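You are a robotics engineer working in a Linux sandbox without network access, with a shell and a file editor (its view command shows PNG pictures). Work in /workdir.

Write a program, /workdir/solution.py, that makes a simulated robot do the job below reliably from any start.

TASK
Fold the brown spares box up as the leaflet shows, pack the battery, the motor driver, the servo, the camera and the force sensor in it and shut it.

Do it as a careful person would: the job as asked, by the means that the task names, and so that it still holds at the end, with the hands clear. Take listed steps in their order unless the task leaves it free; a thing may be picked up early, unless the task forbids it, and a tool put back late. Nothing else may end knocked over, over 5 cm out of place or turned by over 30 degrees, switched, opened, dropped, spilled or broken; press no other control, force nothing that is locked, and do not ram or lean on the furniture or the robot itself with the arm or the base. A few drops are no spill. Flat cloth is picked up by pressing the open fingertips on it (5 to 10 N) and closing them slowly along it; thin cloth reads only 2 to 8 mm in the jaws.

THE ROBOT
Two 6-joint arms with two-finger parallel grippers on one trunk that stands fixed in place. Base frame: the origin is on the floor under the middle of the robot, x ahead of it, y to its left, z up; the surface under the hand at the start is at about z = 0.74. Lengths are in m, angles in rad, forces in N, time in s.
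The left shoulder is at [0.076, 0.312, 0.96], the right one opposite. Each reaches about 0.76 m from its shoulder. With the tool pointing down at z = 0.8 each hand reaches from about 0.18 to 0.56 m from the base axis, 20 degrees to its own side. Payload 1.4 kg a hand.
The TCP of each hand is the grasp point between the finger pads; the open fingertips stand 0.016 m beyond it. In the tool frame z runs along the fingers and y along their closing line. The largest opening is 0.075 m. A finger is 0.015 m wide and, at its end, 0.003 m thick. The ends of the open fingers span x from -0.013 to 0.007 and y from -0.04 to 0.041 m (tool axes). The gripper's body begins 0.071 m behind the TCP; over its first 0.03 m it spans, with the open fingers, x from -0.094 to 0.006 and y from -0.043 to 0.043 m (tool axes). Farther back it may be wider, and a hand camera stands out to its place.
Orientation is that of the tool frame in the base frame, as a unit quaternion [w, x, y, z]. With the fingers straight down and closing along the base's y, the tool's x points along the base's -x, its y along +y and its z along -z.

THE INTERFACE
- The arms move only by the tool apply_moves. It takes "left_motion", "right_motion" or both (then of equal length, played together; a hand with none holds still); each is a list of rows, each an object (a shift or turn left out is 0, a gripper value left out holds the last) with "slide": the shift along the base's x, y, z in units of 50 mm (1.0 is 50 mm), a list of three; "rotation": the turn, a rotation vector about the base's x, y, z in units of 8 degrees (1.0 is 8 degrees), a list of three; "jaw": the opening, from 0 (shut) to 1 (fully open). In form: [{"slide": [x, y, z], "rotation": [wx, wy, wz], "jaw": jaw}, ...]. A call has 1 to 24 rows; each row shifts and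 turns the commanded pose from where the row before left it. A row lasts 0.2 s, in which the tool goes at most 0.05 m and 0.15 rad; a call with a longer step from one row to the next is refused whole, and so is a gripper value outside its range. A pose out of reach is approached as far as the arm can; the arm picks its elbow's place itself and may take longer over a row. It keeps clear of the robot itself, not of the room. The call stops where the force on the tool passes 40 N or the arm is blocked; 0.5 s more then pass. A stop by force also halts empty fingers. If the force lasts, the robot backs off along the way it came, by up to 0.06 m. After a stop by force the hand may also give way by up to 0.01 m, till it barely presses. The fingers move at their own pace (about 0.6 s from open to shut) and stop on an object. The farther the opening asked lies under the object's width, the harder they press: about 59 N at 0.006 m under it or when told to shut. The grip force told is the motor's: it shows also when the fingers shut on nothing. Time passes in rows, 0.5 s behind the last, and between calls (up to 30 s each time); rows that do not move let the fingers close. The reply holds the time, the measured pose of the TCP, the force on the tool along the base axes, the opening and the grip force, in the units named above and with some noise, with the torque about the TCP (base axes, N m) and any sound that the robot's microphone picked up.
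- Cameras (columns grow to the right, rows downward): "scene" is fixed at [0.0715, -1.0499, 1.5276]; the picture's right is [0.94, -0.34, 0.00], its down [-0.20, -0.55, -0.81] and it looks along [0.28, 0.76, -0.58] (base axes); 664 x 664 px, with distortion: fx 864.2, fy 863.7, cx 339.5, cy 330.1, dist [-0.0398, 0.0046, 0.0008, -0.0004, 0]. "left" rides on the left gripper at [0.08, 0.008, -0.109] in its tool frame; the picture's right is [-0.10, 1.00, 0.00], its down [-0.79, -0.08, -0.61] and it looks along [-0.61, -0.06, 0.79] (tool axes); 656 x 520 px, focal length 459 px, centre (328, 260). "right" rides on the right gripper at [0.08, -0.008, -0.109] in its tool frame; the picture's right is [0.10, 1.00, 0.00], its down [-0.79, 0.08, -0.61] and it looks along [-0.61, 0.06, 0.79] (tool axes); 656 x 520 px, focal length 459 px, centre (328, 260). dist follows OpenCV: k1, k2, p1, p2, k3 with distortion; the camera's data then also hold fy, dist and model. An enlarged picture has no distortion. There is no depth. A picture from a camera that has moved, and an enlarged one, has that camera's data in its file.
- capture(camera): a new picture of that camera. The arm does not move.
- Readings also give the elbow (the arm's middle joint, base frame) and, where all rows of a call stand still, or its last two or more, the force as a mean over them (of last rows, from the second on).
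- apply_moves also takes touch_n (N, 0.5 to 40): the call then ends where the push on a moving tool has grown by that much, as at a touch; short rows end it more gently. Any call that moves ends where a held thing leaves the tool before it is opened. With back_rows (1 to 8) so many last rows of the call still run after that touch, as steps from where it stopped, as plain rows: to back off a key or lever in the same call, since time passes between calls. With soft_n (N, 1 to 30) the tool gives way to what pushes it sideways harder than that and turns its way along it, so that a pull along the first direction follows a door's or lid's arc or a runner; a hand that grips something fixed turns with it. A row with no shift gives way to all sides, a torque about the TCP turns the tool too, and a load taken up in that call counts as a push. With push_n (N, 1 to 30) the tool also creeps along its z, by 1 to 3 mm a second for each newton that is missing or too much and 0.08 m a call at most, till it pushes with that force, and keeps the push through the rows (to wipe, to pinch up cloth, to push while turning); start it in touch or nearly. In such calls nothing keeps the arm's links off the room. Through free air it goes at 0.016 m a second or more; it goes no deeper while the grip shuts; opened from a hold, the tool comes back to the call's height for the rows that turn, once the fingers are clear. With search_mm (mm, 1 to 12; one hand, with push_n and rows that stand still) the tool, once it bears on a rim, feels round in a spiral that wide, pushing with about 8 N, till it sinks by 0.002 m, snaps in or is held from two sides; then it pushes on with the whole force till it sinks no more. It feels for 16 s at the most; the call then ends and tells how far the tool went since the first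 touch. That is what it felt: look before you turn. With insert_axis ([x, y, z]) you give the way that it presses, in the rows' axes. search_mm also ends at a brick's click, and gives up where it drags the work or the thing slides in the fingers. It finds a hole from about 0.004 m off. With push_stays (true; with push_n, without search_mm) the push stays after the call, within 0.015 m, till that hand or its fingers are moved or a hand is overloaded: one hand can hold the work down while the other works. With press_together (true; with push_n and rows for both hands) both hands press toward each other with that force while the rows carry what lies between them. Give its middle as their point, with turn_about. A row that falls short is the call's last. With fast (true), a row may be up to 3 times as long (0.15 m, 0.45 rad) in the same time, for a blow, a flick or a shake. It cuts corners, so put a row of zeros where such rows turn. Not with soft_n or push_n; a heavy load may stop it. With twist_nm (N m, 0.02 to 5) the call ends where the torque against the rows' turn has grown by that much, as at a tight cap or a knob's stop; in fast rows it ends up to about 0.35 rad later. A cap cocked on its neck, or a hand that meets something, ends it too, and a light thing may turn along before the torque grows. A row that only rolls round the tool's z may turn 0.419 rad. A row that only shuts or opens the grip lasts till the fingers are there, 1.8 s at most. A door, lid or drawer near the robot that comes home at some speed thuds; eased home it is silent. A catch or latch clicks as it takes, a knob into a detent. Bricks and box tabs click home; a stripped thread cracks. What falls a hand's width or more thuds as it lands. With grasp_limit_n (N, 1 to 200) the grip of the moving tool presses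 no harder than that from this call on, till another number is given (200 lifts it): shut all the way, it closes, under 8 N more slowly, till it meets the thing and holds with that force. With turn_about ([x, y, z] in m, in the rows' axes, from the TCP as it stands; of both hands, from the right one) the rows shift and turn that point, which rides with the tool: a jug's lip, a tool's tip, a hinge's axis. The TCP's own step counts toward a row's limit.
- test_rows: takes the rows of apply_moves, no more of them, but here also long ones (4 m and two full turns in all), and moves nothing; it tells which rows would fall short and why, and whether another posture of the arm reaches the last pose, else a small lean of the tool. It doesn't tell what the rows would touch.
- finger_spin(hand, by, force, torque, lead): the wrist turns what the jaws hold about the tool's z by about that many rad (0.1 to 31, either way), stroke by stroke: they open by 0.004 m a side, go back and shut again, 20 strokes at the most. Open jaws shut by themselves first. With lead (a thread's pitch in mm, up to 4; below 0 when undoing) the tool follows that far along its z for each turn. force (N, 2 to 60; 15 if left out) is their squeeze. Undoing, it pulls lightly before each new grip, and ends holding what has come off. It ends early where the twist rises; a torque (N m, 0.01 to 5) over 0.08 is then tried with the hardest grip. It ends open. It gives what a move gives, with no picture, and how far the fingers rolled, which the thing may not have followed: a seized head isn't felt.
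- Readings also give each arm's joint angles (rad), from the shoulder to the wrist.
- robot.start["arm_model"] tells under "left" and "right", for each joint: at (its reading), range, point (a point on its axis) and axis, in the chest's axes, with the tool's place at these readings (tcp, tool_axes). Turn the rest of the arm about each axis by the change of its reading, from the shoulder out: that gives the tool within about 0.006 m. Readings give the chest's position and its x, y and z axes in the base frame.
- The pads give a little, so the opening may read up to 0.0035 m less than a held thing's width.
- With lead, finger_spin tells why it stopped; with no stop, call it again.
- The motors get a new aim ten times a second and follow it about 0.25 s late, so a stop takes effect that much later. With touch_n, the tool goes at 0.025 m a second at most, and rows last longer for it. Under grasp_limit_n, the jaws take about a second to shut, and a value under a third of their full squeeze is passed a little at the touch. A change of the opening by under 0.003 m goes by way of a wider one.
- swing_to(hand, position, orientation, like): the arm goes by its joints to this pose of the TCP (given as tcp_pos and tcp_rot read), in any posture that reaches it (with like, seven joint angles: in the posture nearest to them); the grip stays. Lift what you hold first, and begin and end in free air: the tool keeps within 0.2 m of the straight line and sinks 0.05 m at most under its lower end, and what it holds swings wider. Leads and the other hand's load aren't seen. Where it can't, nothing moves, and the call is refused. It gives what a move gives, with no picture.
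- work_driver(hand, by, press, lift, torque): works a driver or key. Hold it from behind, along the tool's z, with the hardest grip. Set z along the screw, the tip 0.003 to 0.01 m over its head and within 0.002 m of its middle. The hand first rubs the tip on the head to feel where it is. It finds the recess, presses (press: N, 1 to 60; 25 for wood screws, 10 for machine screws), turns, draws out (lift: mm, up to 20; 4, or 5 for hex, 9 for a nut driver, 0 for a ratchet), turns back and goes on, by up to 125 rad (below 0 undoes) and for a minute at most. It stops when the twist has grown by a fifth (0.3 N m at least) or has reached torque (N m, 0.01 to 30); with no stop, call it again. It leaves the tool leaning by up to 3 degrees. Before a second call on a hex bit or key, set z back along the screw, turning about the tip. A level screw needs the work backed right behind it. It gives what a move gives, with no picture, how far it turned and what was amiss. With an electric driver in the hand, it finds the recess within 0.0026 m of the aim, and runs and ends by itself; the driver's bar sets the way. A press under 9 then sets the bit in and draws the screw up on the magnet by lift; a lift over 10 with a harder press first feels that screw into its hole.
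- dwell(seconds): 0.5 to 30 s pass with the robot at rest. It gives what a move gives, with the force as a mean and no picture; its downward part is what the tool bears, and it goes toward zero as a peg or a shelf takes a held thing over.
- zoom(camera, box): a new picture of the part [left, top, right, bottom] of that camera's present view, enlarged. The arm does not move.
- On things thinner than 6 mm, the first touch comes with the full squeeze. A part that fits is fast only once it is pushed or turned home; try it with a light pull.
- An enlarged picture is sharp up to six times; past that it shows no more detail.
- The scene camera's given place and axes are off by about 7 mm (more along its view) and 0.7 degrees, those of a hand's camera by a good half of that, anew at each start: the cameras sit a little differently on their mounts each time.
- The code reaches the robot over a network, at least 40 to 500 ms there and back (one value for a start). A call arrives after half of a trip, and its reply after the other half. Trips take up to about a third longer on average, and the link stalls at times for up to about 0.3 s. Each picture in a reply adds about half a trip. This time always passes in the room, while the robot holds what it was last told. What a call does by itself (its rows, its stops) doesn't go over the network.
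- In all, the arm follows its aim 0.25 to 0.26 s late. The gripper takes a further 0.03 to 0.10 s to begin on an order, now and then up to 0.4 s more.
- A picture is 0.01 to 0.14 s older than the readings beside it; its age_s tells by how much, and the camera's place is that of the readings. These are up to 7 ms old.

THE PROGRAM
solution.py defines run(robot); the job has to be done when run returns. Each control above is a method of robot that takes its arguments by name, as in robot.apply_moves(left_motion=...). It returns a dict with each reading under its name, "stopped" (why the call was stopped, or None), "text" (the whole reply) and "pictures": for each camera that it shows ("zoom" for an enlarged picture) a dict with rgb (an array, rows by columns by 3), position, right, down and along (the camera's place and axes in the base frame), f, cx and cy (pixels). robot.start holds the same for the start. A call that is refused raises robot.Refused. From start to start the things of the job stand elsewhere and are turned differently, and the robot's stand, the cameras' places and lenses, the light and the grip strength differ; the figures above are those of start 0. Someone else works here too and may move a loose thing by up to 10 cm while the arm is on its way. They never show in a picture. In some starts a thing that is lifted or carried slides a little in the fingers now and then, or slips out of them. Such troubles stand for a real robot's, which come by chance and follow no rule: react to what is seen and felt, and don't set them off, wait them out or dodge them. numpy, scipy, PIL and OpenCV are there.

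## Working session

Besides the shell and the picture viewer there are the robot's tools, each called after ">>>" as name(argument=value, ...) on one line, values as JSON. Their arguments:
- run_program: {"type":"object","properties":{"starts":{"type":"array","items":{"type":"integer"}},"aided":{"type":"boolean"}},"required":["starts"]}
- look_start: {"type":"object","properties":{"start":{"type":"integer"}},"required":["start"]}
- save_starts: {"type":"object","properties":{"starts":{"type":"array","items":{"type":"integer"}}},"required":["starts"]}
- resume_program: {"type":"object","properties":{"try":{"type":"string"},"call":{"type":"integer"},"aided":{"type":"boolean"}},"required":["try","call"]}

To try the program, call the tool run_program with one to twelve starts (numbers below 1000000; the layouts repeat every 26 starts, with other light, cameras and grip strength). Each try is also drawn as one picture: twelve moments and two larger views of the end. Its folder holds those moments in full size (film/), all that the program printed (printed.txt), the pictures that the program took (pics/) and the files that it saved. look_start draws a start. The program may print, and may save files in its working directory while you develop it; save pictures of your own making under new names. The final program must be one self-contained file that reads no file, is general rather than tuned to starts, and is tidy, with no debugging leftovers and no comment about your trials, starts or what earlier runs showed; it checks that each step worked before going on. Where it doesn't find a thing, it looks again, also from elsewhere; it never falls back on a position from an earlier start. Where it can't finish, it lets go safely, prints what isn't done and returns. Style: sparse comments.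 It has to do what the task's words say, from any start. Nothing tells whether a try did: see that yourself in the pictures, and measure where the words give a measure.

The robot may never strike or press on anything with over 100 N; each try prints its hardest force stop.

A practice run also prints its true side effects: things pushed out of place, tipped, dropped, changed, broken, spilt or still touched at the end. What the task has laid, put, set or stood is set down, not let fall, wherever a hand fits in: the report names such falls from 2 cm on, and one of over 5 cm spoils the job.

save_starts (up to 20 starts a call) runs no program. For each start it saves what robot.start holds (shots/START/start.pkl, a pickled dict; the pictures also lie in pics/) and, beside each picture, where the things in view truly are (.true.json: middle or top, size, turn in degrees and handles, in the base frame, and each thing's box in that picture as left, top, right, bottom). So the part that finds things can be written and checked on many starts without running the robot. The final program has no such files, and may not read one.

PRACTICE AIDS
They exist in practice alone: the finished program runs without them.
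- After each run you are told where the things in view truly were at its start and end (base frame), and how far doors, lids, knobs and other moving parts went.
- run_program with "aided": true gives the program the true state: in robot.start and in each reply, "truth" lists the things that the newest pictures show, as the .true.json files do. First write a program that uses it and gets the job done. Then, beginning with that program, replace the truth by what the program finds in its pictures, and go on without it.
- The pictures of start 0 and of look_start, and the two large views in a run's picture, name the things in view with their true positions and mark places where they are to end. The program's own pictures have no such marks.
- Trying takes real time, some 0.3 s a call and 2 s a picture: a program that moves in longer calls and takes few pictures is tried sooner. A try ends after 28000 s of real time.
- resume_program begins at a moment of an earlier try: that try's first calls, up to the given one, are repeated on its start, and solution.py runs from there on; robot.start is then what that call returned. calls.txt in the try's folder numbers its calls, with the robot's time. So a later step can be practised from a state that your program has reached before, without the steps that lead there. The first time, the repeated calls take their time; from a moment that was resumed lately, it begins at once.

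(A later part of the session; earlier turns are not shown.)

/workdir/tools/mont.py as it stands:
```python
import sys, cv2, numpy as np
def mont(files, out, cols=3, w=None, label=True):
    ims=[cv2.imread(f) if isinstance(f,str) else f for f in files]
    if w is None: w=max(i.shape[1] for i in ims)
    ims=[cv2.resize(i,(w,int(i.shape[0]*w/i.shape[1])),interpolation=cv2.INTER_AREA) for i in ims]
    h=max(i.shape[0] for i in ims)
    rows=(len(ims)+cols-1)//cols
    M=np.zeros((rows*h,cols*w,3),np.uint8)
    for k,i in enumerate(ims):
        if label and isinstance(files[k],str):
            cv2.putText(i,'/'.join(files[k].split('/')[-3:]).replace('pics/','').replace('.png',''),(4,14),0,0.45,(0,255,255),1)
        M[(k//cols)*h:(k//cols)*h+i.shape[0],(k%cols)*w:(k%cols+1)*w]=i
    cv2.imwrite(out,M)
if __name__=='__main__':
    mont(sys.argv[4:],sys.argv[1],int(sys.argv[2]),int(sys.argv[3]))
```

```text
truly, parts that move: brown spares box left side turns from 90 (shut) to 0 (open) degrees: -0 at the start, -0 to 140.4 on the way, 89 at the end; brown spares box left back ear turns from 90 (shut) to 0 (open) degrees: 0 at the start, -12.2 to 172 on the way, 89.5 at the end; brown spares box left front ear turns from 90 (shut) to 0 (open) degrees: -0 at the start, -12.3 to 148.1 on the way, 89.6 at the end; brown spares box back wall turns from 90 (shut) to 0 (open) degrees: -0 at the start, -0.4 to 90.6 on the way, 87.3 at the end; brown spares box front wall turns from 90 (shut) to 0 (open) degrees: -0 at the start, -0.2 to 90.8 on the way, 89.7 at the end; brown spares box wall top turns from 90 (shut) to 0 (open) degrees: -0 at the start, -0.6 to 80.5 on the way, 73.7 at the end; brown spares box left lid wing turns from 90 (shut) to 0 (open) degrees: 0 at the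 start, 0 to 172 on the way, 100.1 at the end; brown spares box inner wall turns from 90 (shut) to 0 (open) degrees: -0 at the start, -0.1 to 124.2 on the way, 105.1 at the end

start 16: the program ran to its end; ended at 1104 s after 442 calls; force stops 3, the hardest at 40 N; side effects: none; picture: runs/080_start16/film.png
truly, at the start (base frame, m): brown spares box middle [0.377, -0.073, 0.741], turned 23.0 degrees; battery middle [0.489, 0.24, 0.749], turned 20.0 degrees; brown spares box inside top [0.377, -0.071, 0.743], turned 23.0 degrees; motor driver middle [0.4, 0.298, 0.749], turned 77.0 degrees; servo middle [0.384, -0.351, 0.75], turned -92.0 degrees; camera middle [0.577, -0.412, 0.75], turned 176.0 degrees; force sensor middle [0.481, 0.319, 0.749], turned -98.0 degrees; brown spares box left side middle [0.271, -0.119, 0.741], turned to 0.0 degrees (shut 90.0, open 0.0); brown spares box left front ear middle [0.316, -0.222, 0.741], turned to -0.0 degrees (shut 90.0, open 0.0); brown spares box front wall middle [0.421, -0.175, 0.741], turned to -0.0 degrees (shut 90.0, open 0.0); brown spares box left back ear middle [0.228, -0.017, 0.741], turned to 0.0 degrees (shut 90.0, open 0.0); brown spares box wall top middle [0.432, -0.2, 0.741], turned to -0.0 degrees (shut 90.0, open 0.0); brown spares box back wall middle [0.334, 0.029, 0.741], turned to -0.0 degrees (shut 90.0, open 0.0); brown spares box inner wall middle [0.442, -0.225, 0.741], turned to -0.0 degrees (shut 90.0, open 0.0); brown spares box lid middle [0.292, 0.126, 0.741], turned to -0.0 degrees (shut 90.0, open 0.0); brown spares box left lid wing middle [0.194, 0.087, 0.741], turned to 0.0 degrees (shut 90.0, open 0.0)
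truly, at the end (base frame, m): brown spares box middle [0.389, -0.021, 0.741], turned 0.0 degrees; battery middle [0.426, 0.013, 0.752], turned 0.0 degrees; brown spares box inside top [0.389, -0.02, 0.743], turned 0.0 degrees; motor driver middle [0.387, -0.047, 0.752], turned -90.0 degrees; servo middle [0.349, 0.011, 0.753], turned -180.0 degrees; camera middle [0.438, -0.048, 0.753], turned -180.0 degrees; force sensor middle [0.342, -0.05, 0.752], turned -129.0 degrees; brown spares box wall top middle [0.388, -0.105, 0.79], turned to 76.8 degrees (shut 90.0, open 0.0); brown spares box left front ear middle [0.325, -0.104, 0.766], turned to 89.6 degrees (shut 90.0, open 0.0); brown spares box front wall middle [0.388, -0.108, 0.766], turned to 89.6 degrees (shut 90.0, open 0.0); brown spares box inner wall middle [0.388, -0.101, 0.767], turned to 102.1 degrees (shut 90.0, open 0.0); brown spares box lid flap middle [0.388, -0.097, 0.773], turned to 88.0 degrees (shut 90.0, open 0.0); brown spares box left back ear middle [0.324, 0.063, 0.766], turned to 89.6 degrees (shut 90.0, open 0.0); brown spares box back wall middle [0.389, 0.066, 0.766], turned to 87.3 degrees (shut 90.0, open 0.0); brown spares box right back ear middle [0.454, 0.062, 0.766], turned to 89.6 degrees (shut 90.0, open 0.0); brown spares box left side middle [0.297, -0.021, 0.766], turned to 89.1 degrees (shut 90.0, open 0.0)
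truly, parts that move: brown spares box left side turns from 90 (shut) to 0 (open) degrees: 0 at the start, 0 to 141.4 on the way, 89.1 at the end; brown spares box left front ear turns from 90 (shut) to 0 (open) degrees: -0 at the start, -14.3 to 147.9 on the way, 89.6 at the end; brown spares box front wall turns from 90 (shut) to 0 (open) degrees: -0 at the start, -0.2 to 91.7 on the way, 89.6 at the end; brown spares box left back ear turns from 90 (shut) to 0 (open) degrees: 0 at the start, -14.2 to 172 on the way, 89.6 at the end; brown spares box wall top turns from 90 (shut) to 0 (open) degrees: -0 at the start, -0.6 to 79.9 on the way, 76.8 at the end; brown spares box back wall turns from 90 (shut) to 0 (open) degrees: -0 at the start, -0.4 to 90.6 on the way, 87.3 at the end; brown spares box inner wall turns from 90 (shut) to 0 (open) degrees: -0 at the start, -0.1 to 125.4 on the way, 102.1 at the end; brown spares box lid turns from 90 (shut) to 0 (open) degrees: -0 at the start, -0.4 to 91.5 on the way, 91.5 at the end

start 17: the program ran to its end; ended at 1009 s after 452 calls; force stops 1, the hardest at 40 N; side effects: none; picture: runs/080_start17/film.png
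truly, at the start (base frame, m): brown spares box middle [0.454, -0.093, 0.741], turned 33.0 degrees; battery middle [0.4, 0.306, 0.749], turned -160.0 degrees; brown spares box inside top [0.453, -0.092, 0.743], turned 33.0 degrees; motor driver middle [0.549, 0.275, 0.749], turned -176.0 degrees; servo middle [0.699, -0.293, 0.75], turned -63.0 degrees; camera middle [0.379, -0.36, 0.75], turned -106.0 degrees; force sensor middle [0.378, 0.397, 0.749], turned -128.0 degrees; brown spares box left front ear middle [0.418, -0.25, 0.741], turned to -0.0 degrees (shut 90.0, open 0.0); brown spares box left side middle [0.357, -0.155, 0.741], turned to 0.0 degrees (shut 90.0, open 0.0); brown spares box lid flap middle [0.283, 0.174, 0.741], turned to 0.0 degrees (shut 90.0, open 0.0); brown spares box inner wall middle [0.543, -0.232, 0.741], turned to -0.0 degrees (shut 90.0, open 0.0); brown spares box wall top middle [0.529, -0.209, 0.741], turned to -0.0 degrees (shut 90.0, open 0.0); brown spares box front wall middle [0.514, -0.186, 0.741], turned to -0.0 degrees (shut 90.0, open 0.0); brown spares box right lid wing middle [0.425, 0.149, 0.741], turned to 0.0 degrees (shut 90.0, open 0.0)
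truly, at the end (base frame, m): brown spares box middle [0.399, -0.019, 0.741], turned 1.0 degrees; battery middle [0.43, 0.017, 0.752], turned 2.0 degrees; brown spares box inside top [0.399, -0.018, 0.743], turned 1.0 degrees; motor driver middle [0.402, -0.046, 0.752], turned -89.0 degrees; servo middle [0.366, 0.012, 0.753], turned -6.0 degrees; camera middle [0.45, -0.044, 0.753], turned -90.0 degrees; force sensor middle [0.351, -0.045, 0.752], turned -127.0 degrees; brown spares box wall top middle [0.4, -0.103, 0.79], turned to 79.7 degrees (shut 90.0, open 0.0); brown spares box left front ear middle [0.337, -0.103, 0.766], turned to 89.6 degrees (shut 90.0, open 0.0); brown spares box front wall middle [0.4, -0.106, 0.766], turned to 89.5 degrees (shut 90.0, open 0.0); brown spares box lid flap middle [0.4, -0.094, 0.775], turned to 88.3 degrees (shut 90.0, open 0.0); brown spares box inner wall middle [0.4, -0.099, 0.767], turned to 99.3 degrees (shut 90.0, open 0.0); brown spares box left back ear middle [0.333, 0.063, 0.766], turned to 89.5 degrees (shut 90.0, open 0.0); brown spares box back wall middle [0.398, 0.068, 0.766], turned to 87.3 degrees (shut 90.0, open 0.0); brown spares box right back ear middle [0.463, 0.065, 0.766], turned to 89.5 degrees (shut 90.0, open 0.0); brown spares box left side middle [0.307, -0.02, 0.766], turned to 89.0 degrees (shut 90.0, open 0.0)
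truly, parts that move: brown spares box left front ear turns from 90 (shut) to 0 (open) degrees: -0 at the start, -2.4 to 145.6 on the way, 89.6 at the end; brown spares box left side turns from 90 (shut) to 0 (open) degrees: 0 at the start, 0 to 135.6 on the way, 89 at the end; brown spares box lid flap turns from 90 (shut) to 0 (open) degrees: 0 at the start, 0 to 122.7 on the way, 88.3 at the end; brown spares box inner wall turns from 90 (shut) to 0 (open) degrees: -0 at the start, -0.1 to 122.4 on the way, 99.3 at the end; brown spares box wall top turns from 90 (shut) to 0 (open) degrees: -0 at the start, -0.7 to 81.6 on the way, 79.7 at the end; brown spares box front wall turns from 90 (shut) to 0 (open) degrees: -0 at the start, -0.3 to 91.6 on the way, 89.5 at the end; brown spares box right lid wing turns from 90 (shut) to 0 (open) degrees: 0 at the start, 0 to 172 on the way, 99.7 at the end; brown spares box lid turns from 90 (shut) to 0 (open) degrees: -0 at the start, -0.4 to 91 on the way, 91 at the end

start 18: the program ran to its end; ended at 1029 s after 447 calls; force stops 1, the hardest at 40 N; side effects: none; picture: runs/080_start18/film.png
truly, at the start (base frame, m): brown spares box middle [0.532, 0.075, 0.741], turned 3.0 degrees; battery middle [0.427, 0.544, 0.749], turned -83.0 degrees; brown spares box inside top [0.532, 0.077, 0.743], turned 3.0 degrees; motor driver middle [0.476, 0.459, 0.749], turned -19.0 degrees; servo middle [0.344, -0.106, 0.75], turned 133.0 degrees; camera middle [0.357, -0.183, 0.75], turned 39.0 degrees; force sensor middle [0.342, 0.529, 0.749], turned -47.0 degrees; brown spares box left front ear middle [0.422, -0.043, 0.741], turned to -0.0 degrees (shut 90.0, open 0.0); brown spares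 box left side middle [0.416, 0.069, 0.741], turned to 0.0 degrees (shut 90.0, open 0.0); brown spares box left back ear middle [0.411, 0.18, 0.741], turned to 0.0 degrees (shut 90.0, open 0.0); brown spares box front wall middle [0.537, -0.035, 0.741], turned to -0.0 degrees (shut 90.0, open 0.0); brown spares box wall top middle [0.539, -0.063, 0.741], turned to -0.0 degrees (shut 90.0, open 0.0); brown spares box inner wall middle [0.54, -0.09, 0.741], turned to 0.0 degrees (shut 90.0, open 0.0); brown spares box back wall middle [0.526, 0.186, 0.741], turned to -0.0 degrees (shut 90.0, open 0.0); brown spares box left lid wing middle [0.415, 0.289, 0.741], turned to 0.0 degrees (shut 90.0, open 0.0); brown spares box right front ear middle [0.653, -0.031, 0.741], turned to -0.0 degrees (shut 90.0, open 0.0)
truly, at the end (base frame, m): brown spares box middle [0.388, -0.014, 0.741], turned -3.0 degrees; battery middle [0.42, 0.019, 0.752], turned -2.0 degrees; brown spares box inside top [0.388, -0.012, 0.743], turned -3.0 degrees; motor driver middle [0.39, -0.038, 0.752], turned -92.0 degrees; servo middle [0.35, 0.023, 0.753], turned 178.0 degrees; camera middle [0.437, -0.04, 0.753], turned -2.0 degrees; force sensor middle [0.336, -0.038, 0.752], turned -49.0 degrees; brown spares box wall top middle [0.384, -0.097, 0.79], turned to 76.0 degrees (shut 90.0, open 0.0); brown spares box left front ear middle [0.321, -0.094, 0.766], turned to 89.6 degrees (shut 90.0, open 0.0); brown spares box front wall middle [0.384, -0.101, 0.766], turned to 89.6 degrees (shut 90.0, open 0.0); brown spares box inner wall middle [0.384, -0.094, 0.768], turned to 102.9 degrees (shut 90.0, open 0.0); socket middle [0.59, -0.57, 0.974], turned -92.0 degrees; brown spares box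 left back ear middle [0.327, 0.072, 0.766], turned to 89.5 degrees (shut 90.0, open 0.0); brown spares box back wall middle [0.392, 0.073, 0.766], turned to 88.5 degrees (shut 90.0, open 0.0); brown spares box right back ear middle [0.456, 0.067, 0.766], turned to 89.5 degrees (shut 90.0, open 0.0); brown spares box lid middle [0.388, -0.008, 0.789], turned to 91.7 degrees (shut 90.0, open 0.0)
truly, parts that move: brown spares box left front ear turns from 90 (shut) to 0 (open) degrees: -0 at the start, -10.9 to 146.5 on the way, 89.6 at the end; brown spares box left side turns from 90 (shut) to 0 (open) degrees: 0 at the start, 0 to 139.8 on the way, 89.2 at the end; brown spares box left back ear turns from 90 (shut) to 0 (open) degrees: 0 at the start, -10.9 to 172 on the way, 89.5 at the end; brown spares box front wall turns from 90 (shut) to 0 (open) degrees: -0 at the start, -0.2 to 91.8 on the way, 89.6 at the end; brown spares box wall top turns from 90 (shut) to 0 (open) degrees: -0 at the start, -0.7 to 81.1 on the way, 76 at the end; brown spares box inner wall turns from 90 (shut) to 0 (open) degrees: 0 at the start, -0.1 to 120.9 on the way, 102.9 at the end; brown spares box back wall turns from 90 (shut) to 0 (open) degrees: -0 at the start, -0.3 to 90.6 on the way, 88.5 at the end; brown spares box left lid wing turns from 90 (shut) to 0 (open) degrees: 0 at the start, 0 to 167.3 on the way, 96.4 at the end

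start 19: the program ran to its end; ended at 40 s after 20 calls; force stops 0; side effects: none; picture: runs/080_start19/film.png
truly, at the start (base frame, m): brown spares box middle [0.439, -0.128, 0.741], turned -19.0 degrees; battery middle [0.635, 0.249, 0.749], turned 17.0 degrees; brown spares box inside top [0.439, -0.127, 0.743], turned -19.0 degrees; motor driver middle [0.297, 0.029, 0.749], turned -88.0 degrees; servo middle [0.285, -0.361, 0.75], turned -25.0 degrees; camera middle [0.365, -0.432, 0.75], turned 134.0 degrees; force sensor middle [0.284, 0.207, 0.749], turned 24.0 degrees; brown spares box left front ear middle [0.293, -0.197, 0.741], turned to -0.0 degrees (shut 90.0, open 0.0); brown spares box inner wall middle [0.385, -0.284, 0.741], turned to 0.0 degrees (shut 90.0, open 0.0); brown spares box wall top middle [0.394, -0.259, 0.741], turned to -0.0 degrees (shut 90.0, open 0.0); brown spares box left back ear middle [0.365, 0.014, 0.741], turned to 0.0 degrees (shut 90.0, open 0.0); brown spares box front wall middle [0.403, -0.233, 0.741], turned to -0.0 degrees (shut 90.0, open 0.0); brown spares box left side middle [0.329, -0.091, 0.741], turned to 0.0 degrees (shut 90.0, open 0.0); brown spares box left lid wing middle [0.41, 0.114, 0.741], turned to 0.0 degrees (shut 90.0, open 0.0); brown spares box right front ear middle [0.511, -0.272, 0.741], turned to -0.0 degrees (shut 90.0, open 0.0); brown spares box back wall middle [0.475, -0.024, 0.741], turned to -0.0 degrees (shut 90.0, open 0.0)
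truly, at the end (base frame, m): brown spares box middle [0.439, -0.128, 0.741], turned -19.0 degrees; battery middle [0.635, 0.249, 0.749], turned 17.0 degrees; brown spares box inside top [0.439, -0.127, 0.743], turned -19.0 degrees; motor driver middle [0.297, 0.029, 0.749], turned -88.0 degrees; servo middle [0.285, -0.361, 0.75], turned -25.0 degrees; camera middle [0.365, -0.432, 0.75], turned 134.0 degrees; brown spares box inner wall middle [0.385, -0.284, 0.741], turned to 0.0 degrees (shut 90.0, open 0.0); brown spares box wall top middle [0.394, -0.259, 0.741], turned to -0.0 degrees (shut 90.0, open 0.0); brown spares box front wall middle [0.403, -0.233, 0.741], turned to -0.0 degrees (shut 90.0, open 0.0); brown spares box left front ear middle [0.293, -0.197, 0.741], turned to -0.0 degrees (shut 90.0, open 0.0); brown spares box right front ear middle [0.511, -0.272, 0.741], turned to -0.0 degrees (shut 90.0, open 0.0); brown spares box left lid wing middle [0.41, 0.114, 0.741], turned to 0.0 degrees (shut 90.0, open 0.0); brown spares box left side middle [0.329, -0.091, 0.741], turned to 0.0 degrees (shut 90.0, open 0.0); brown spares box lid flap middle [0.542, 0.172, 0.741], turned to 0.0 degrees (shut 90.0, open 0.0); brown spares box right side middle [0.548, -0.166, 0.741], turned to 0.0 degrees (shut 90.0, open 0.0); brown spares box lid middle [0.509, 0.076, 0.741], turned to 0.0 degrees (shut 90.0, open 0.0)
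truly, parts that move: brown spares box left front ear turns from 90 (shut) to 0 (open) degrees: -0 at the start, -0 to -0 on the way, -0 at the end; brown spares box inner wall turns from 90 (shut) to 0 (open) degrees: 0 at the start, 0 to 0 on the way, 0 at the end; brown spares box wall top turns from 90 (shut) to 0 (open) degrees: -0 at the start, -0 to -0 on the way, -0 at the end; brown spares box left back ear turns from 90 (shut) to 0 (open) degrees: 0 at the start, 0 to 0 on the way, 0 at the end; brown spares box front wall turns from 90 (shut) to 0 (open) degrees: -0 at the start, -0 to -0 on the way, -0 at the end; brown spares box left side turns from 90 (shut) to 0 (open) degrees: 0 at the start, 0 to 0 on the way, 0 at the end; brown spares box left lid wing turns from 90 (shut) to 0 (open) degrees: 0 at the start, 0 to 0 on the way, 0 at the end; brown spares box right front ear turns from 90 (shut) to 0 (open) degrees: -0 at the start, -0 to -0 on the way, -0 at the end

start 20: the program ran to its end; ended at 275 s after 195 calls; force stops 0; side effects: none; picture: runs/080_start20/film.png
truly, at the start (base frame, m): brown spares box middle [0.456, -0.011, 0.741], turned 8.0 degrees; battery middle [0.269, 0.323, 0.749], turned -176.0 degrees; brown spares box inside top [0.456, -0.01, 0.743], turned 8.0 degrees; motor driver middle [0.444, 0.396, 0.749], turned 84.0 degrees; servo middle [0.461, -0.29, 0.75], turned -29.0 degrees; camera middle [0.28, 0.029, 0.75], turned 176.0 degrees; force sensor middle [0.319, 0.475, 0.749], turned -61.0 degrees; brown spares box left lid wing middle [0.321, 0.192, 0.741], turned to 0.0 degrees (shut 90.0, open 0.0); brown spares box lid flap middle [0.413, 0.303, 0.741], turned to 0.0 degrees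 (shut 90.0, open 0.0); brown spares box lid middle [0.427, 0.203, 0.741], turned to 0.0 degrees (shut 90.0, open 0.0); brown spares box left back ear middle [0.327, 0.082, 0.741], turned to 0.0 degrees (shut 90.0, open 0.0); brown spares box back wall middle [0.441, 0.099, 0.741], turned to -0.0 degrees (shut 90.0, open 0.0); brown spares box right lid wing middle [0.531, 0.221, 0.741], turned to 0.0 degrees (shut 90.0, open 0.0); brown spares box left front ear middle [0.357, -0.138, 0.741], turned to -0.0 degrees (shut 90.0, open 0.0); brown spares box inner wall middle [0.479, -0.175, 0.741], turned to 0.0 degrees (shut 90.0, open 0.0); brown spares box wall top middle [0.475, -0.148, 0.741], turned to -0.0 degrees (shut 90.0, open 0.0)
truly, at the end (base frame, m): brown spares box middle [0.456, -0.011, 0.741], turned 8.0 degrees; battery middle [0.512, 0.469, 0.749], turned 90.0 degrees; motor driver middle [0.412, 0.471, 0.749], turned 90.0 degrees; servo middle [0.461, -0.29, 0.75], turned -29.0 degrees; camera middle [0.28, 0.029, 0.75], turned 176.0 degrees; force sensor middle [0.319, 0.475, 0.749], turned -61.0 degrees; brown spares box lid flap middle [0.413, 0.303, 0.741], turned to 0.0 degrees (shut 90.0, open 0.0); brown spares box left lid wing middle [0.321, 0.192, 0.741], turned to 0.0 degrees (shut 90.0, open 0.0); brown spares box lid middle [0.427, 0.203, 0.741], turned to 0.0 degrees (shut 90.0, open 0.0); brown spares box left front ear middle [0.357, -0.138, 0.741], turned to -0.0 degrees (shut 90.0, open 0.0); brown spares box inner wall middle [0.479, -0.175, 0.741], turned to 0.0 degrees (shut 90.0, open 0.0); brown spares box right lid wing middle [0.531, 0.221, 0.741], turned to 0.0 degrees (shut 90.0, open 0.0); brown spares box wall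 top middle [0.475, -0.148, 0.741], turned to -0.0 degrees (shut 90.0, open 0.0); brown spares box left back ear middle [0.327, 0.082, 0.741], turned to 0.0 degrees (shut 90.0, open 0.0); brown spares box front wall middle [0.471, -0.121, 0.741], turned to -0.0 degrees (shut 90.0, open 0.0); brown spares box back wall middle [0.441, 0.099, 0.741], turned to -0.0 degrees (shut 90.0, open 0.0)
truly, parts that move: brown spares box left lid wing turns from 90 (shut) to 0 (open) degrees: 0 at the start, 0 to 0 on the way, 0 at the end; brown spares box lid flap turns from 90 (shut) to 0 (open) degrees: 0 at the start, 0 to 0 on the way, 0 at the end; brown spares box lid turns from 90 (shut) to 0 (open) degrees: 0 at the start, 0 to 0 on the way, 0 at the end; brown spares box left back ear turns from 90 (shut) to 0 (open) degrees: 0 at the start, 0 to 0 on the way, 0 at the end; brown spares box back wall turns from 90 (shut) to 0 (open) degrees: -0 at the start, -0 to -0 on the way, -0 at the end; brown spares box right lid wing turns from 90 (shut) to 0 (open) degrees: 0 at the start, 0 to 0 on the way, 0 at the end; brown spares box left front ear turns from 90 (shut) to 0 (open) degrees: -0 at the start, -0 to -0 on the way, -0 at the end; brown spares box inner wall turns from 90 (shut) to 0 (open) degrees: 0 at the start, 0 to 0 on the way, 0 at the end

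start 21: the program ran to its end; ended at 1251 s after 601 calls; force stops 1, the hardest at 40 N; side effects: none; picture: runs/080_start21/film.png
truly, at the start (base frame, m): brown spares box middle [0.541, -0.19, 0.741], turned 8.0 degrees; battery middle [0.35, -0.026, 0.749], turned 81.0 degrees; brown spares box inside top [0.541, -0.189, 0.743], turned 8.0 degrees; motor driver middle [0.45, 0.25, 0.749], turned 72.0 degrees; servo middle [0.413, -0.406, 0.75], turned -82.0 degrees; camera middle [0.355, -0.334, 0.75], turned -168.0 degrees; force sensor middle [0.398, 0.326, 0.749], turned 68.0 degrees; brown spares box left side middle [0.427, -0.206, 0.741], turned to 0.0 degrees (shut 90.0, open 0.0); brown spares box left front ear middle [0.442, -0.318, 0.741], turned to -0.0 degrees (shut 90.0, open 0.0); brown spares box left back ear middle [0.412, -0.097, 0.741], turned to 0.0 degrees (shut 90.0, open 0.0); brown spares box left lid wing middle [0.407, 0.012, 0.741], turned to 0.0 degrees (shut 90.0, open 0.0); brown spares box front wall middle [0.556, -0.3, 0.741], turned to -0.0 degrees (shut 90.0, open 0.0); brown spares box wall top middle [0.56, -0.327, 0.741], turned to -0.0 degrees (shut 90.0, open 0.0); brown spares box back wall middle [0.526, -0.081, 0.741], turned to -0.0 degrees (shut 90.0, open 0.0); brown spares box inner wall middle [0.564, -0.354, 0.741], turned to 0.0 degrees (shut 90.0, open 0.0); brown spares box lid flap middle [0.498, 0.124, 0.741], turned to 0.0 degrees (shut 90.0, open 0.0)
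truly, at the end (base frame, m): brown spares box middle [0.408, -0.012, 0.741], turned -4.0 degrees; battery middle [0.446, 0.023, 0.752], turned -4.0 degrees; brown spares box inside top [0.408, -0.01, 0.743], turned -4.0 degrees; motor driver middle [0.41, -0.034, 0.752], turned 86.0 degrees; servo middle [0.368, 0.022, 0.753], turned 176.0 degrees; camera middle [0.459, -0.042, 0.753], turned -94.0 degrees; force sensor middle [0.358, -0.035, 0.752], turned 138.0 degrees; brown spares box wall top middle [0.402, -0.095, 0.79], turned to 81.7 degrees (shut 90.0, open 0.0); brown spares box left front ear middle [0.339, -0.09, 0.766], turned to 89.6 degrees (shut 90.0, open 0.0); brown spares box front wall middle [0.402, -0.098, 0.766], turned to 89.5 degrees (shut 90.0, open 0.0); brown spares box lid flap middle [0.403, -0.087, 0.774], turned to 88.1 degrees (shut 90.0, open 0.0); brown spares box inner wall middle [0.402, -0.091, 0.767], turned to 97.4 degrees (shut 90.0, open 0.0); brown spares box left back ear middle [0.35, 0.076, 0.766], turned to 89.5 degrees (shut 90.0, open 0.0); brown spares box back wall middle [0.415, 0.076, 0.766], turned to 87.3 degrees (shut 90.0, open 0.0); brown spares box right back ear middle [0.479, 0.067, 0.766], turned to 89.5 degrees (shut 90.0, open 0.0); brown spares box left lid wing middle [0.323, -0.002, 0.773], turned to 95.7 degrees (shut 90.0, open 0.0)
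truly, parts that move: brown spares box left side turns from 90 (shut) to 0 (open) degrees: 0 at the start, 0 to 137.5 on the way, 89 at the end; brown spares box left front ear turns from 90 (shut) to 0 (open) degrees: -0 at the start, -6.1 to 147.3 on the way, 89.6 at the end; brown spares box left back ear turns from 90 (shut) to 0 (open) degrees: 0 at the start, -6.1 to 172 on the way, 89.5 at the end; brown spares box left lid wing turns from 90 (shut) to 0 (open) degrees: 0 at the start, 0 to 166.5 on the way, 95.7 at the end; brown spares box front wall turns from 90 (shut) to 0 (open) degrees: -0 at the start, -0.2 to 91.5 on the way, 89.5 at the end; brown spares box wall top turns from 90 (shut) to 0 (open) degrees: -0 at the start, -1.3 to 84.4 on the way, 81.7 at the end; brown spares box back wall turns from 90 (shut) to 0 (open) degrees: -0 at the start, -0.4 to 90.6 on the way, 87.3 at the end; brown spares box inner wall turns from 90 (shut) to 0 (open) degrees: 0 at the start, -0.1 to 121.9 on the way, 97.4 at the end

start 22: the program ran to its end; ended at 1087 s after 483 calls; force stops 0; side effects: none; picture: runs/080_start22/film.png
truly, at the start (base frame, m): brown spares box middle [0.506, -0.008, 0.741], turned 58.0 degrees; battery middle [0.633, 0.359, 0.749], turned -11.0 degrees; brown spares box inside top [0.504, -0.008, 0.743], turned 58.0 degrees; motor driver middle [0.424, 0.322, 0.749], turned 109.0 degrees; servo middle [0.445, -0.287, 0.75], turned -2.0 degrees; camera middle [0.334, -0.313, 0.75], turned 9.0 degrees; force sensor middle [0.546, 0.471, 0.749], turned 0.0 degrees; brown spares box left back ear middle [0.351, -0.047, 0.741], turned to 0.0 degrees (shut 90.0, open 0.0); brown spares box left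 side middle [0.444, -0.106, 0.741], turned to 0.0 degrees (shut 90.0, open 0.0); brown spares box left lid wing middle [0.264, 0.02, 0.741], turned to 0.0 degrees (shut 90.0, open 0.0); brown spares box back wall middle [0.412, 0.051, 0.741], turned to -0.0 degrees (shut 90.0, open 0.0); brown spares box lid middle [0.323, 0.107, 0.741], turned to -0.0 degrees (shut 90.0, open 0.0); brown spares box left front ear middle [0.539, -0.166, 0.741], turned to -0.0 degrees (shut 90.0, open 0.0); brown spares box lid flap middle [0.238, 0.162, 0.741], turned to -0.0 degrees (shut 90.0, open 0.0); brown spares box front wall middle [0.599, -0.068, 0.741], turned to -0.0 degrees (shut 90.0, open 0.0); brown spares box right lid wing middle [0.377, 0.198, 0.741], turned to 0.0 degrees (shut 90.0, open 0.0)
truly, at the end (base frame, m): brown spares box middle [0.385, -0.012, 0.741], turned 2.0 degrees; battery middle [0.422, 0.024, 0.752], turned 2.0 degrees; brown spares box inside top [0.385, -0.011, 0.743], turned 2.0 degrees; motor driver middle [0.389, -0.038, 0.752], turned -89.0 degrees; servo middle [0.344, 0.022, 0.753], turned 3.0 degrees; camera middle [0.438, -0.038, 0.753], turned 92.0 degrees; force sensor middle [0.34, -0.041, 0.752], turned -118.0 degrees; brown spares box wall top middle [0.388, -0.096, 0.79], turned to 75.6 degrees (shut 90.0, open 0.0); brown spares box left front ear middle [0.325, -0.098, 0.766], turned to 89.6 degrees (shut 90.0, open 0.0); brown spares box left back ear middle [0.318, 0.069, 0.766], turned to 89.6 degrees (shut 90.0, open 0.0); brown spares box back wall middle [0.382, 0.075, 0.766], turned to 87.4 degrees (shut 90.0, open 0.0); brown spares box front wall middle [0.388, -0.099, 0.766], turned to 89.6 degrees (shut 90.0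, open 0.0); brown spares box inner wall middle [0.388, -0.092, 0.768], turned to 103.3 degrees (shut 90.0, open 0.0); brown spares box lid flap middle [0.388, -0.088, 0.771], turned to 87.4 degrees (shut 90.0, open 0.0); brown spares box right back ear middle [0.447, 0.073, 0.766], turned to 89.6 degrees (shut 90.0, open 0.0); brown spares box left lid wing middle [0.301, -0.011, 0.772], turned to 98.1 degrees (shut 90.0, open 0.0)
truly, parts that move: brown spares box left back ear turns from 90 (shut) to 0 (open) degrees: 0 at the start, -11.3 to 172 on the way, 89.6 at the end; brown spares box left side turns from 90 (shut) to 0 (open) degrees: 0 at the start, 0 to 140 on the way, 89.1 at the end; brown spares box left lid wing turns from 90 (shut) to 0 (open) degrees: 0 at the start, 0 to 170.2 on the way, 98.1 at the end; brown spares box back wall turns from 90 (shut) to 0 (open) degrees: -0 at the start, -0.2 to 90.5 on the way, 87.4 at the end; brown spares box lid turns from 90 (shut) to 0 (open) degrees: -0 at the start, -0.5 to 92.2 on the way, 92.2 at the end; brown spares box left front ear turns from 90 (shut) to 0 (open) degrees: -0 at the start, -11.3 to 145.9 on the way, 89.6 at the end; brown spares box lid flap turns from 90 (shut) to 0 (open) degrees: -0 at the start, -0 to 120.7 on the way, 87.4 at the end; brown spares box front wall turns from 90 (shut) to 0 (open) degrees: -0 at the start, -0.4 to 92.5 on the way, 89.6 at the end

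start 23: the program ran to its end; ended at 1003 s after 464 calls; force stops 1, the hardest at 40 N; side effects: none; picture: runs/080_start23/film.png
truly, at the start (base frame, m): brown spares box middle [0.489, -0.053, 0.741], turned -5.0 degrees; battery middle [0.705, 0.239, 0.749], turned -147.0 degrees; brown spares box inside top [0.489, -0.051, 0.743], turned -5.0 degrees; motor driver middle [0.336, 0.229, 0.749], turned -151.0 degrees; servo middle [0.316, -0.077, 0.75], turned 102.0 degrees; camera middle [0.381, -0.28, 0.75], turned 143.0 degrees; force sensor middle [0.421, 0.333, 0.749], turned -54.0 degrees; brown spares box left lid wing middle [0.403, 0.175, 0.741], turned to 0.0 degrees (shut 90.0, open 0.0); brown spares box left back ear middle [0.384, 0.067, 0.741], turned to 0.0 degrees (shut 90.0, open 0.0); brown spares box lid middle [0.508, 0.163, 0.741], turned to 0.0 degrees (shut 90.0, open 0.0); brown spares box lid flap middle [0.517, 0.263, 0.741], turned to 0.0 degrees (shut 90.0, open 0.0); brown spares box left front ear middle [0.364, -0.155, 0.741], turned to -0.0 degrees (shut 90.0, open 0.0); brown spares box back wall middle [0.499, 0.058, 0.741], turned to -0.0 degrees (shut 90.0, open 0.0); brown spares box left side middle [0.374, -0.042, 0.741], turned to 0.0 degrees (shut 90.0, open 0.0); brown spares box right lid wing middle [0.613, 0.157, 0.741], turned to 0.0 degrees (shut 90.0, open 0.0); brown spares box front wall middle [0.479, -0.163, 0.741], turned to -0.0 degrees (shut 90.0, open 0.0)
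truly, at the end (base frame, m): brown spares box middle [0.377, -0.029, 0.741], turned 0.0 degrees; battery middle [0.415, 0.007, 0.752], turned -178.0 degrees; brown spares box inside top [0.377, -0.028, 0.743], turned 0.0 degrees; motor driver middle [0.379, -0.051, 0.752], turned 90.0 degrees; servo middle [0.335, 0.006, 0.753], turned -179.0 degrees; camera middle [0.427, -0.055, 0.753], turned 90.0 degrees; force sensor middle [0.328, -0.056, 0.752], turned -10.0 degrees; brown spares box wall top middle [0.376, -0.113, 0.79], turned to 79.6 degrees (shut 90.0, open 0.0); brown spares box left front ear middle [0.314, -0.112, 0.766], turned to 89.6 degrees (shut 90.0, open 0.0); brown spares box front wall middle [0.376, -0.116, 0.766], turned to 89.5 degrees (shut 90.0, open 0.0); brown spares box inner wall middle [0.376, -0.109, 0.767], turned to 99.4 degrees (shut 90.0, open 0.0); brown spares box lid flap middle [0.376, -0.105, 0.773], turned to 87.9 degrees (shut 90.0, open 0.0); brown spares box left back ear middle [0.312, 0.054, 0.766], turned to 89.5 degrees (shut 90.0, open 0.0); brown spares box back wall middle [0.377, 0.058, 0.766], turned to 87.3 degrees (shut 90.0, open 0.0); brown spares box left lid wing middle [0.292, -0.025, 0.773], turned to 98.5 degrees (shut 90.0, open 0.0); brown spares box left side middle [0.285, -0.029, 0.766], turned to 89.1 degrees (shut 90.0, open 0.0)
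truly, parts that move: brown spares box left lid wing turns from 90 (shut) to 0 (open) degrees: 0 at the start, 0 to 171.1 on the way, 98.5 at the end; brown spares box left back ear turns from 90 (shut) to 0 (open) degrees: 0 at the start, -9 to 172 on the way, 89.5 at the end; brown spares box lid turns from 90 (shut) to 0 (open) degrees: 0 at the start, -0.4 to 91.6 on the way, 91.6 at the end; brown spares box lid flap turns from 90 (shut) to 0 (open) degrees: 0 at the start, 0 to 122 on the way, 87.9 at the end; brown spares box left front ear turns from 90 (shut) to 0 (open) degrees: -0 at the start, -9 to 148.4 on the way, 89.6 at the end; brown spares box back wall turns from 90 (shut) to 0 (open) degrees: -0 at the start, -0.7 to 90.5 on the way, 87.3 at the end; brown spares box left side turns from 90 (shut) to 0 (open) degrees: 0 at the start, -0.2 to 138.9 on the way, 89.1 at the end; brown spares box right lid wing turns from 90 (shut) to 0 (open) degrees: 0 at the start, 0 to 172 on the way, 99.4 at the end

start 24: the program ran to its end; ended at 1090 s after 514 calls; force stops 2, the hardest at 54 N; side effects: none; picture: runs/080_start24/film.png
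truly, at the start (base frame, m): brown spares box middle [0.393, -0.016, 0.741], turned 30.0 degrees; battery middle [0.25, 0.351, 0.749], turned -24.0 degrees; brown spares box inside top [0.392, -0.014, 0.743], turned 30.0 degrees; motor driver middle [0.333, 0.411, 0.749], turned 12.0 degrees; servo middle [0.354, -0.263, 0.75], turned 141.0 degrees; camera middle [0.231, -0.284, 0.75], turned 178.0 degrees; force sensor middle [0.554, 0.15, 0.749], turned -1.0 degrees; brown spares box right lid wing middle [0.373, 0.227, 0.741], turned to 0.0 degrees (shut 90.0, open 0.0); brown spares box lid middle [0.284, 0.171, 0.741], turned to 0.0 degrees (shut 90.0, open 0.0); brown spares box right back ear middle [0.437, 0.138, 0.741], turned to 0.0 degrees (shut 90.0, open 0.0); brown spares box lid flap middle [0.233, 0.258, 0.741], turned to 0.0 degrees (shut 90.0, open 0.0); brown spares box left side middle [0.293, -0.074, 0.741], turned to 0.0 degrees (shut 90.0, open 0.0); brown spares box left front ear middle [0.35, -0.171, 0.741], turned to -0.0 degrees (shut 90.0, open 0.0); brown spares box back wall middle [0.337, 0.08, 0.741], turned to -0.0 degrees (shut 90.0, open 0.0); brown spares box front wall middle [0.449, -0.111, 0.741], turned to -0.0 degrees (shut 90.0, open 0.0); brown spares box wall top middle [0.462, -0.135, 0.741], turned to -0.0 degrees (shut 90.0, open 0.0)
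truly, at the end (base frame, m): brown spares box middle [0.381, -0.018, 0.741], turned -4.0 degrees; battery middle [0.419, 0.015, 0.752], turned 176.0 degrees; brown spares box inside top [0.381, -0.016, 0.743], turned -4.0 degrees; motor driver middle [0.383, -0.038, 0.752], turned -94.0 degrees; servo middle [0.342, 0.018, 0.753], turned 176.0 degrees; camera middle [0.435, -0.043, 0.753], turned -92.0 degrees; force sensor middle [0.33, -0.036, 0.752], turned 144.0 degrees; brown spares box wall top middle [0.375, -0.101, 0.79], turned to 75.1 degrees (shut 90.0, open 0.0); brown spares box front wall middle [0.374, -0.104, 0.766], turned to 89.6 degrees (shut 90.0, open 0.0); brown spares box left front ear middle [0.312, -0.096, 0.766], turned to 89.6 degrees (shut 90.0, open 0.0); brown spares box lid flap middle [0.375, -0.093, 0.773], turned to 87.8 degrees (shut 90.0, open 0.0); brown spares box inner wall middle [0.375, -0.097, 0.768], turned to 103.8 degrees (shut 90.0, open 0.0); brown spares box left back ear middle [0.322, 0.07, 0.766], turned to 89.5 degrees (shut 90.0, open 0.0); brown spares box back wall middle [0.387, 0.07, 0.766], turned to 87.3 degrees (shut 90.0, open 0.0); brown spares box right back ear middle [0.452, 0.061, 0.766], turned to 89.5 degrees (shut 90.0, open 0.0); brown spares box lid middle [0.381, -0.011, 0.791], turned to 91.7 degrees (shut 90.0, open 0.0)
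truly, parts that move: brown spares box right lid wing turns from 90 (shut) to 0 (open) degrees: 0 at the start, 0 to 172 on the way, 99.2 at the end; brown spares box lid turns from 90 (shut) to 0 (open) degrees: 0 at the start, -0.6 to 91.7 on the way, 91.7 at the end; brown spares box right back ear turns from 90 (shut) to 0 (open) degrees: 0 at the start, -13.8 to 172 on the way, 89.5 at the end; brown spares box lid flap turns from 90 (shut) to 0 (open) degrees: 0 at the start, 0 to 122.3 on the way, 87.8 at the end; brown spares box left side turns from 90 (shut) to 0 (open) degrees: 0 at the start, 0 to 138.6 on the way, 89.1 at the end; brown spares box left front ear turns from 90 (shut) to 0 (open) degrees: -0 at the start, -8.4 to 146.1 on the way, 89.6 at the end; brown spares box back wall turns from 90 (shut) to 0 (open) degrees: -0 at the start, -0.6 to 90.5 on the way, 87.3 at the end; brown spares box front wall turns from 90 (shut) to 0 (open) degrees: -0 at the start, -0.2 to 92.7 on the way, 89.6 at the end
```

```bash
cd /workdir; for s in 13 14 15 16 17 18 19 20 21 22 23 24; do echo == $s; grep -a -n "STOPPED\|REACH\|^Stopped\|^The box\|DRAW\|Error" runs/080_start$s/log.txt | sed 's/stopped in row//; s/the force on the tool passed its limit//' | cut -c1-70 | awk -F: '{k=$0; sub(/^[0-9]*:/,"",k); if(k!=p) print; p=k}' | tr '\n' ';' | cut -c1-700; echo; done; for s in 14 19; do tail -12 runs/080_start$s/log.txt | cut -c1-200; done
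```

```text
== 13
35:STOPPED the camera does not lie still;111:Stopped, as the camera would not be set aside. Not done: find the ;

== 14
11:Stopped, as the blank's edges are not to be seen. Not done: find th;

== 15
28:DRAW [667.33 235.85];32:DRAWN [572.86 246.22];555:The box is folded, packed and shut.;

== 16
331:STOPPED  3 (left hand):  at 40 N (the readings are from after the ;600:The box is folded, packed and shut.;

== 17
503:STOPPED the box has moved;608:The box is folded, packed and shut.;

== 18
238:STOPPED  6 (left hand):  at 40 N (the readings are from after the ;598:The box is folded, packed and shut.;

== 19
11:Stopped, as the blank's edges are not to be seen. Not done: find th;

== 20
45:STOPPED the camera does not lie still;121:Stopped, as the camera would not be set aside. Not done: find the ;

== 21
81:STOPPED  3 (right hand): the held thing left the tool; the commande;664:STOPPED  10 (right hand): the held thing left the tool; the comman;794:The box is folded, packed and shut.;

== 22
254:STOPPED the jaws catch the inner wall's edge;530:STOPPED the box has moved;642:The box is folded, packed and shut.;

== 23
269:STOPPED  2 (left hand):  at 40 N (the readings are from after the ;506:STOPPED the box has moved;650:The box is folded, packed and shut.;

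== 24
150:STOPPED  8 (right hand):  at 54 N (the readings are from after the;290:STOPPED the jaws catch the inner wall's edge;565:STOPPED the box has moved;678:The box is folded, packed and shut.;

#7 t11 l 360,230,830 d -1,1,-1 F -2,-0,0 w75.0 r 360,-70,830 d -0,-0,0 F -4,-4,1 w75.1 | box 439,14,-2
#8 t11 | box 439,14,-2
#10 t15 l 420,201,860 d 1,-1,1 F -1,-0,0 w51.8 r 420,-99,860 d -0,0,-1 F -2,0,-0 w52.1 | box 439,14,-2
#11 t15 | box 439,14,-2
#13 t21 l 420,259,850 d -0,-0,-1 F 0,0,-1 w75.0 r 420,-41,850 d 1,-1,-0 F -1,-1,0 w75.0 | box 439,14,-2
#14 t21 | box 439,14,-2
Stopped, as the blank's edges are not to be seen. Not done: find the blank and the parts, fold the tray, fold the lid, pack the parts, shut the box.
#16 t29 l -17,-70,135 d -0,-0,-2 F 0,0,-2 w75.0 r 1,229,135 d 0,1,-3 F 1,1,-2 w75.0 | box 439,14,-2
#17 t29 l -17,-70,135 d -0,-0,-1 F -1,0,-1 w75.0 | box 439,14,-2
#18 t30 r 1,229,135 d 0,0,-2 F 1,0,-2 w75.0 | box 439,14,-2
#19 t34 l 96,-188,200 d -2,1,-0 F -3,-0,0 w75.0 | box 439,14,-2
#20 t37 r 140,550,200 d -1,-0,-0 F -3,2,1 w75.0 | box 439,14,-2
#7 t12 l 390,100,830 d 0,0,1 F -1,-0,2 w75.3 r 390,-200,830 d -1,1,1 F -2,0,0 w75.1 | box 439,-128,-19
#8 t12 | box 439,-128,-19
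#10 t16 l 450,71,860 d 0,-1,1 F 1,-0,0 w52.1 r 450,-229,860 d 1,-0,0 F -6,0,-1 w52.2 | box 439,-128,-19
#11 t16 | box 439,-128,-19
#13 t23 l 450,129,850 d 0,0,-1 F 4,-2,0 w75.1 r 450,-171,850 d 0,1,-1 F -2,-1,-0 w74.9 | box 439,-128,-19
#14 t23 | box 439,-128,-19
Stopped, as the blank's edges are not to be seen. Not done: find the blank and the parts, fold the tray, fold the lid, pack the parts, shut the box.
#16 t31 l 98,-57,135 d 0,-1,-2 F 3,1,-3 w75.1 r -22,219,135 d 1,-1,-2 F -1,-1,-2 w74.9 | box 439,-128,-19
#17 t32 l 98,-57,135 d -0,0,-1 F 2,0,-1 w75.1 | box 439,-128,-19
#18 t32 r -22,219,135 d 1,-1,-2 F -1,-1,-2 w74.9 | box 439,-128,-19
#19 t36 l 331,-218,200 d -2,1,0 F -2,-1,1 w75.1 | box 439,-128,-19
#20 t40 r 36,461,200 d -1,2,-0 F -3,-2,1 w74.9 | box 439,-128,-19
```

```bash
cd /workdir && cat tools/util.py | cut -c1-200 | head -30; ls runs/080_start14/pics | grep png | tr '\n' ' '; python3 tools/mont.py v/a.png 5 320 $(ls runs/080_start14/pics/*.png | grep -v "000_left\|000_right" | head -5) $(ls runs/080_start19/pics/*.png | grep -v "000_left\|000_right"| head -5); W=130 ./sl 080_start13 26 36;  W=130 ./sl 080_start20 36 46
```

```text
import numpy as np, cv2, json, pickle, glob, os
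from scipy.spatial.transform import Rotation as Rot
np.set_printoptions(precision=4,suppress=True,linewidth=200)
def loadpic(f):
    p=json.load(open(f.replace('.png','.json'))); p['rgb']=cv2.imread(f)[:,:,::-1].copy()
    for k in('position','right','down','along'): p[k]=np.array(p[k])
    return p
def proj0(p,X):
    X=X-p['position']; z=X@p['along']
    return np.stack([p['cx']+p['f']*(X@p['right'])/z,p['cy']+p.get('fy',p['f'])*(X@p['down'])/z],-1)
def rundir(n): return glob.glob(f'/workdir/runs/{int(n):03d}_*')[0]
def loadrun(n):
    d=rundir(n); log=pickle.load(open(d+'/log.pkl','rb'))
    files=[f for f in sorted(glob.glob(d+'/pics/*.png'),key=lambda f:int(os.path.basename(f).split('_')[0]))]
    n0=len(log[0][2]['pictures'])
    for f in files[:n0]:
        c=f.split('_')[-1][:-4]
        log[0][2]['pictures'][c]['file']=f
    k=n0
    for name,kw,r in log[1:]:
        for c in r['pictures']:
            if k<len(files): r['pictures'][c]['file']=files[k]
            k+=1
    return log
def withrgb(p):
    p=dict(p); p['rgb']=cv2.imread(p['file'])[:,:,::-1].copy(); return p
000_left.png 000_right.png 000_scene.png 002_left.png 003_right.png 006_left.png 007_right.png 009_left.png 010_right.png 013_left.png 014_right.png 017_left.png 018_right.png #35 t64 r -161,-103,54 d 1,0,2 F 1,1,2 w74.9 | box 413,-140,3
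#37 t66 r -173,-5,115 d -1,-0,1 F 1,0,-0 w74.9 |
#39 t69 r -161,-104,53 d 0,-0,0 F -2,1,2 w74.9 |
#41 t72 r -173,-5,114 d -0,-0,-0 F 1,0,-0 w74.9 |
#43 t74 r -161,-104,53 d -1,-2,0 F 2,1,-0 w74.9 |
#45 t77 r -174,-6,114 d 2,-1,-0 F 1,-0,0 w74.9 |
#47 t79 r -161,-105,52 d 0,-2,0 F -0,-0,2 w74.9 |
#49 t82 r -173,-6,113 d 1,1,-1 F 0,-1,-1 w74.9 |
#51 t84 r -161,-103,54 d -1,0,-0 F -1,1,1 w74.9 |
STOPPED the camera does not lie still
#53 t86 l -117,597,120 d -0,-1,-1 F 0,0,-2 w55.5 r -161,-103,120 d -0,1,-1 F 0,0,-1 w74.9 |
#46 t86 l -167,69,54 d 1,-0,1 F 0,1,0 w75.1 | box 456,-11,8
#48 t89 l -137,163,115 d 0,-2,-1 F 0,-2,0 w75.1 |
#50 t91 l -166,69,55 d -1,1,1 F -1,3,0 w75.1 |
#52 t94 l -136,164,116 d -0,-1,-1 F 2,-3,0 w75.1 |
#54 t96 l -167,68,53 d 0,1,1 F -0,3,1 w75.1 |
#56 t99 l -137,162,114 d -1,-0,-1 F 1,-3,0 w75.1 |
#58 t101 l -166,70,55 d 1,1,0 F -2,3,1 w75.1 |
#60 t104 l -136,164,116 d -1,-1,-0 F 1,-4,-0 w75.1 |
#62 t106 l -166,69,54 d -0,1,-0 F -2,4,0 w75.1 |
STOPPED the camera does not lie still
#64 t108 l -166,69,120 d 0,1,-2 F -0,-1,-2 w75.1 r -121,-253,215 d 1,-1,0 F 0,-0,-0 w75.0 |
```

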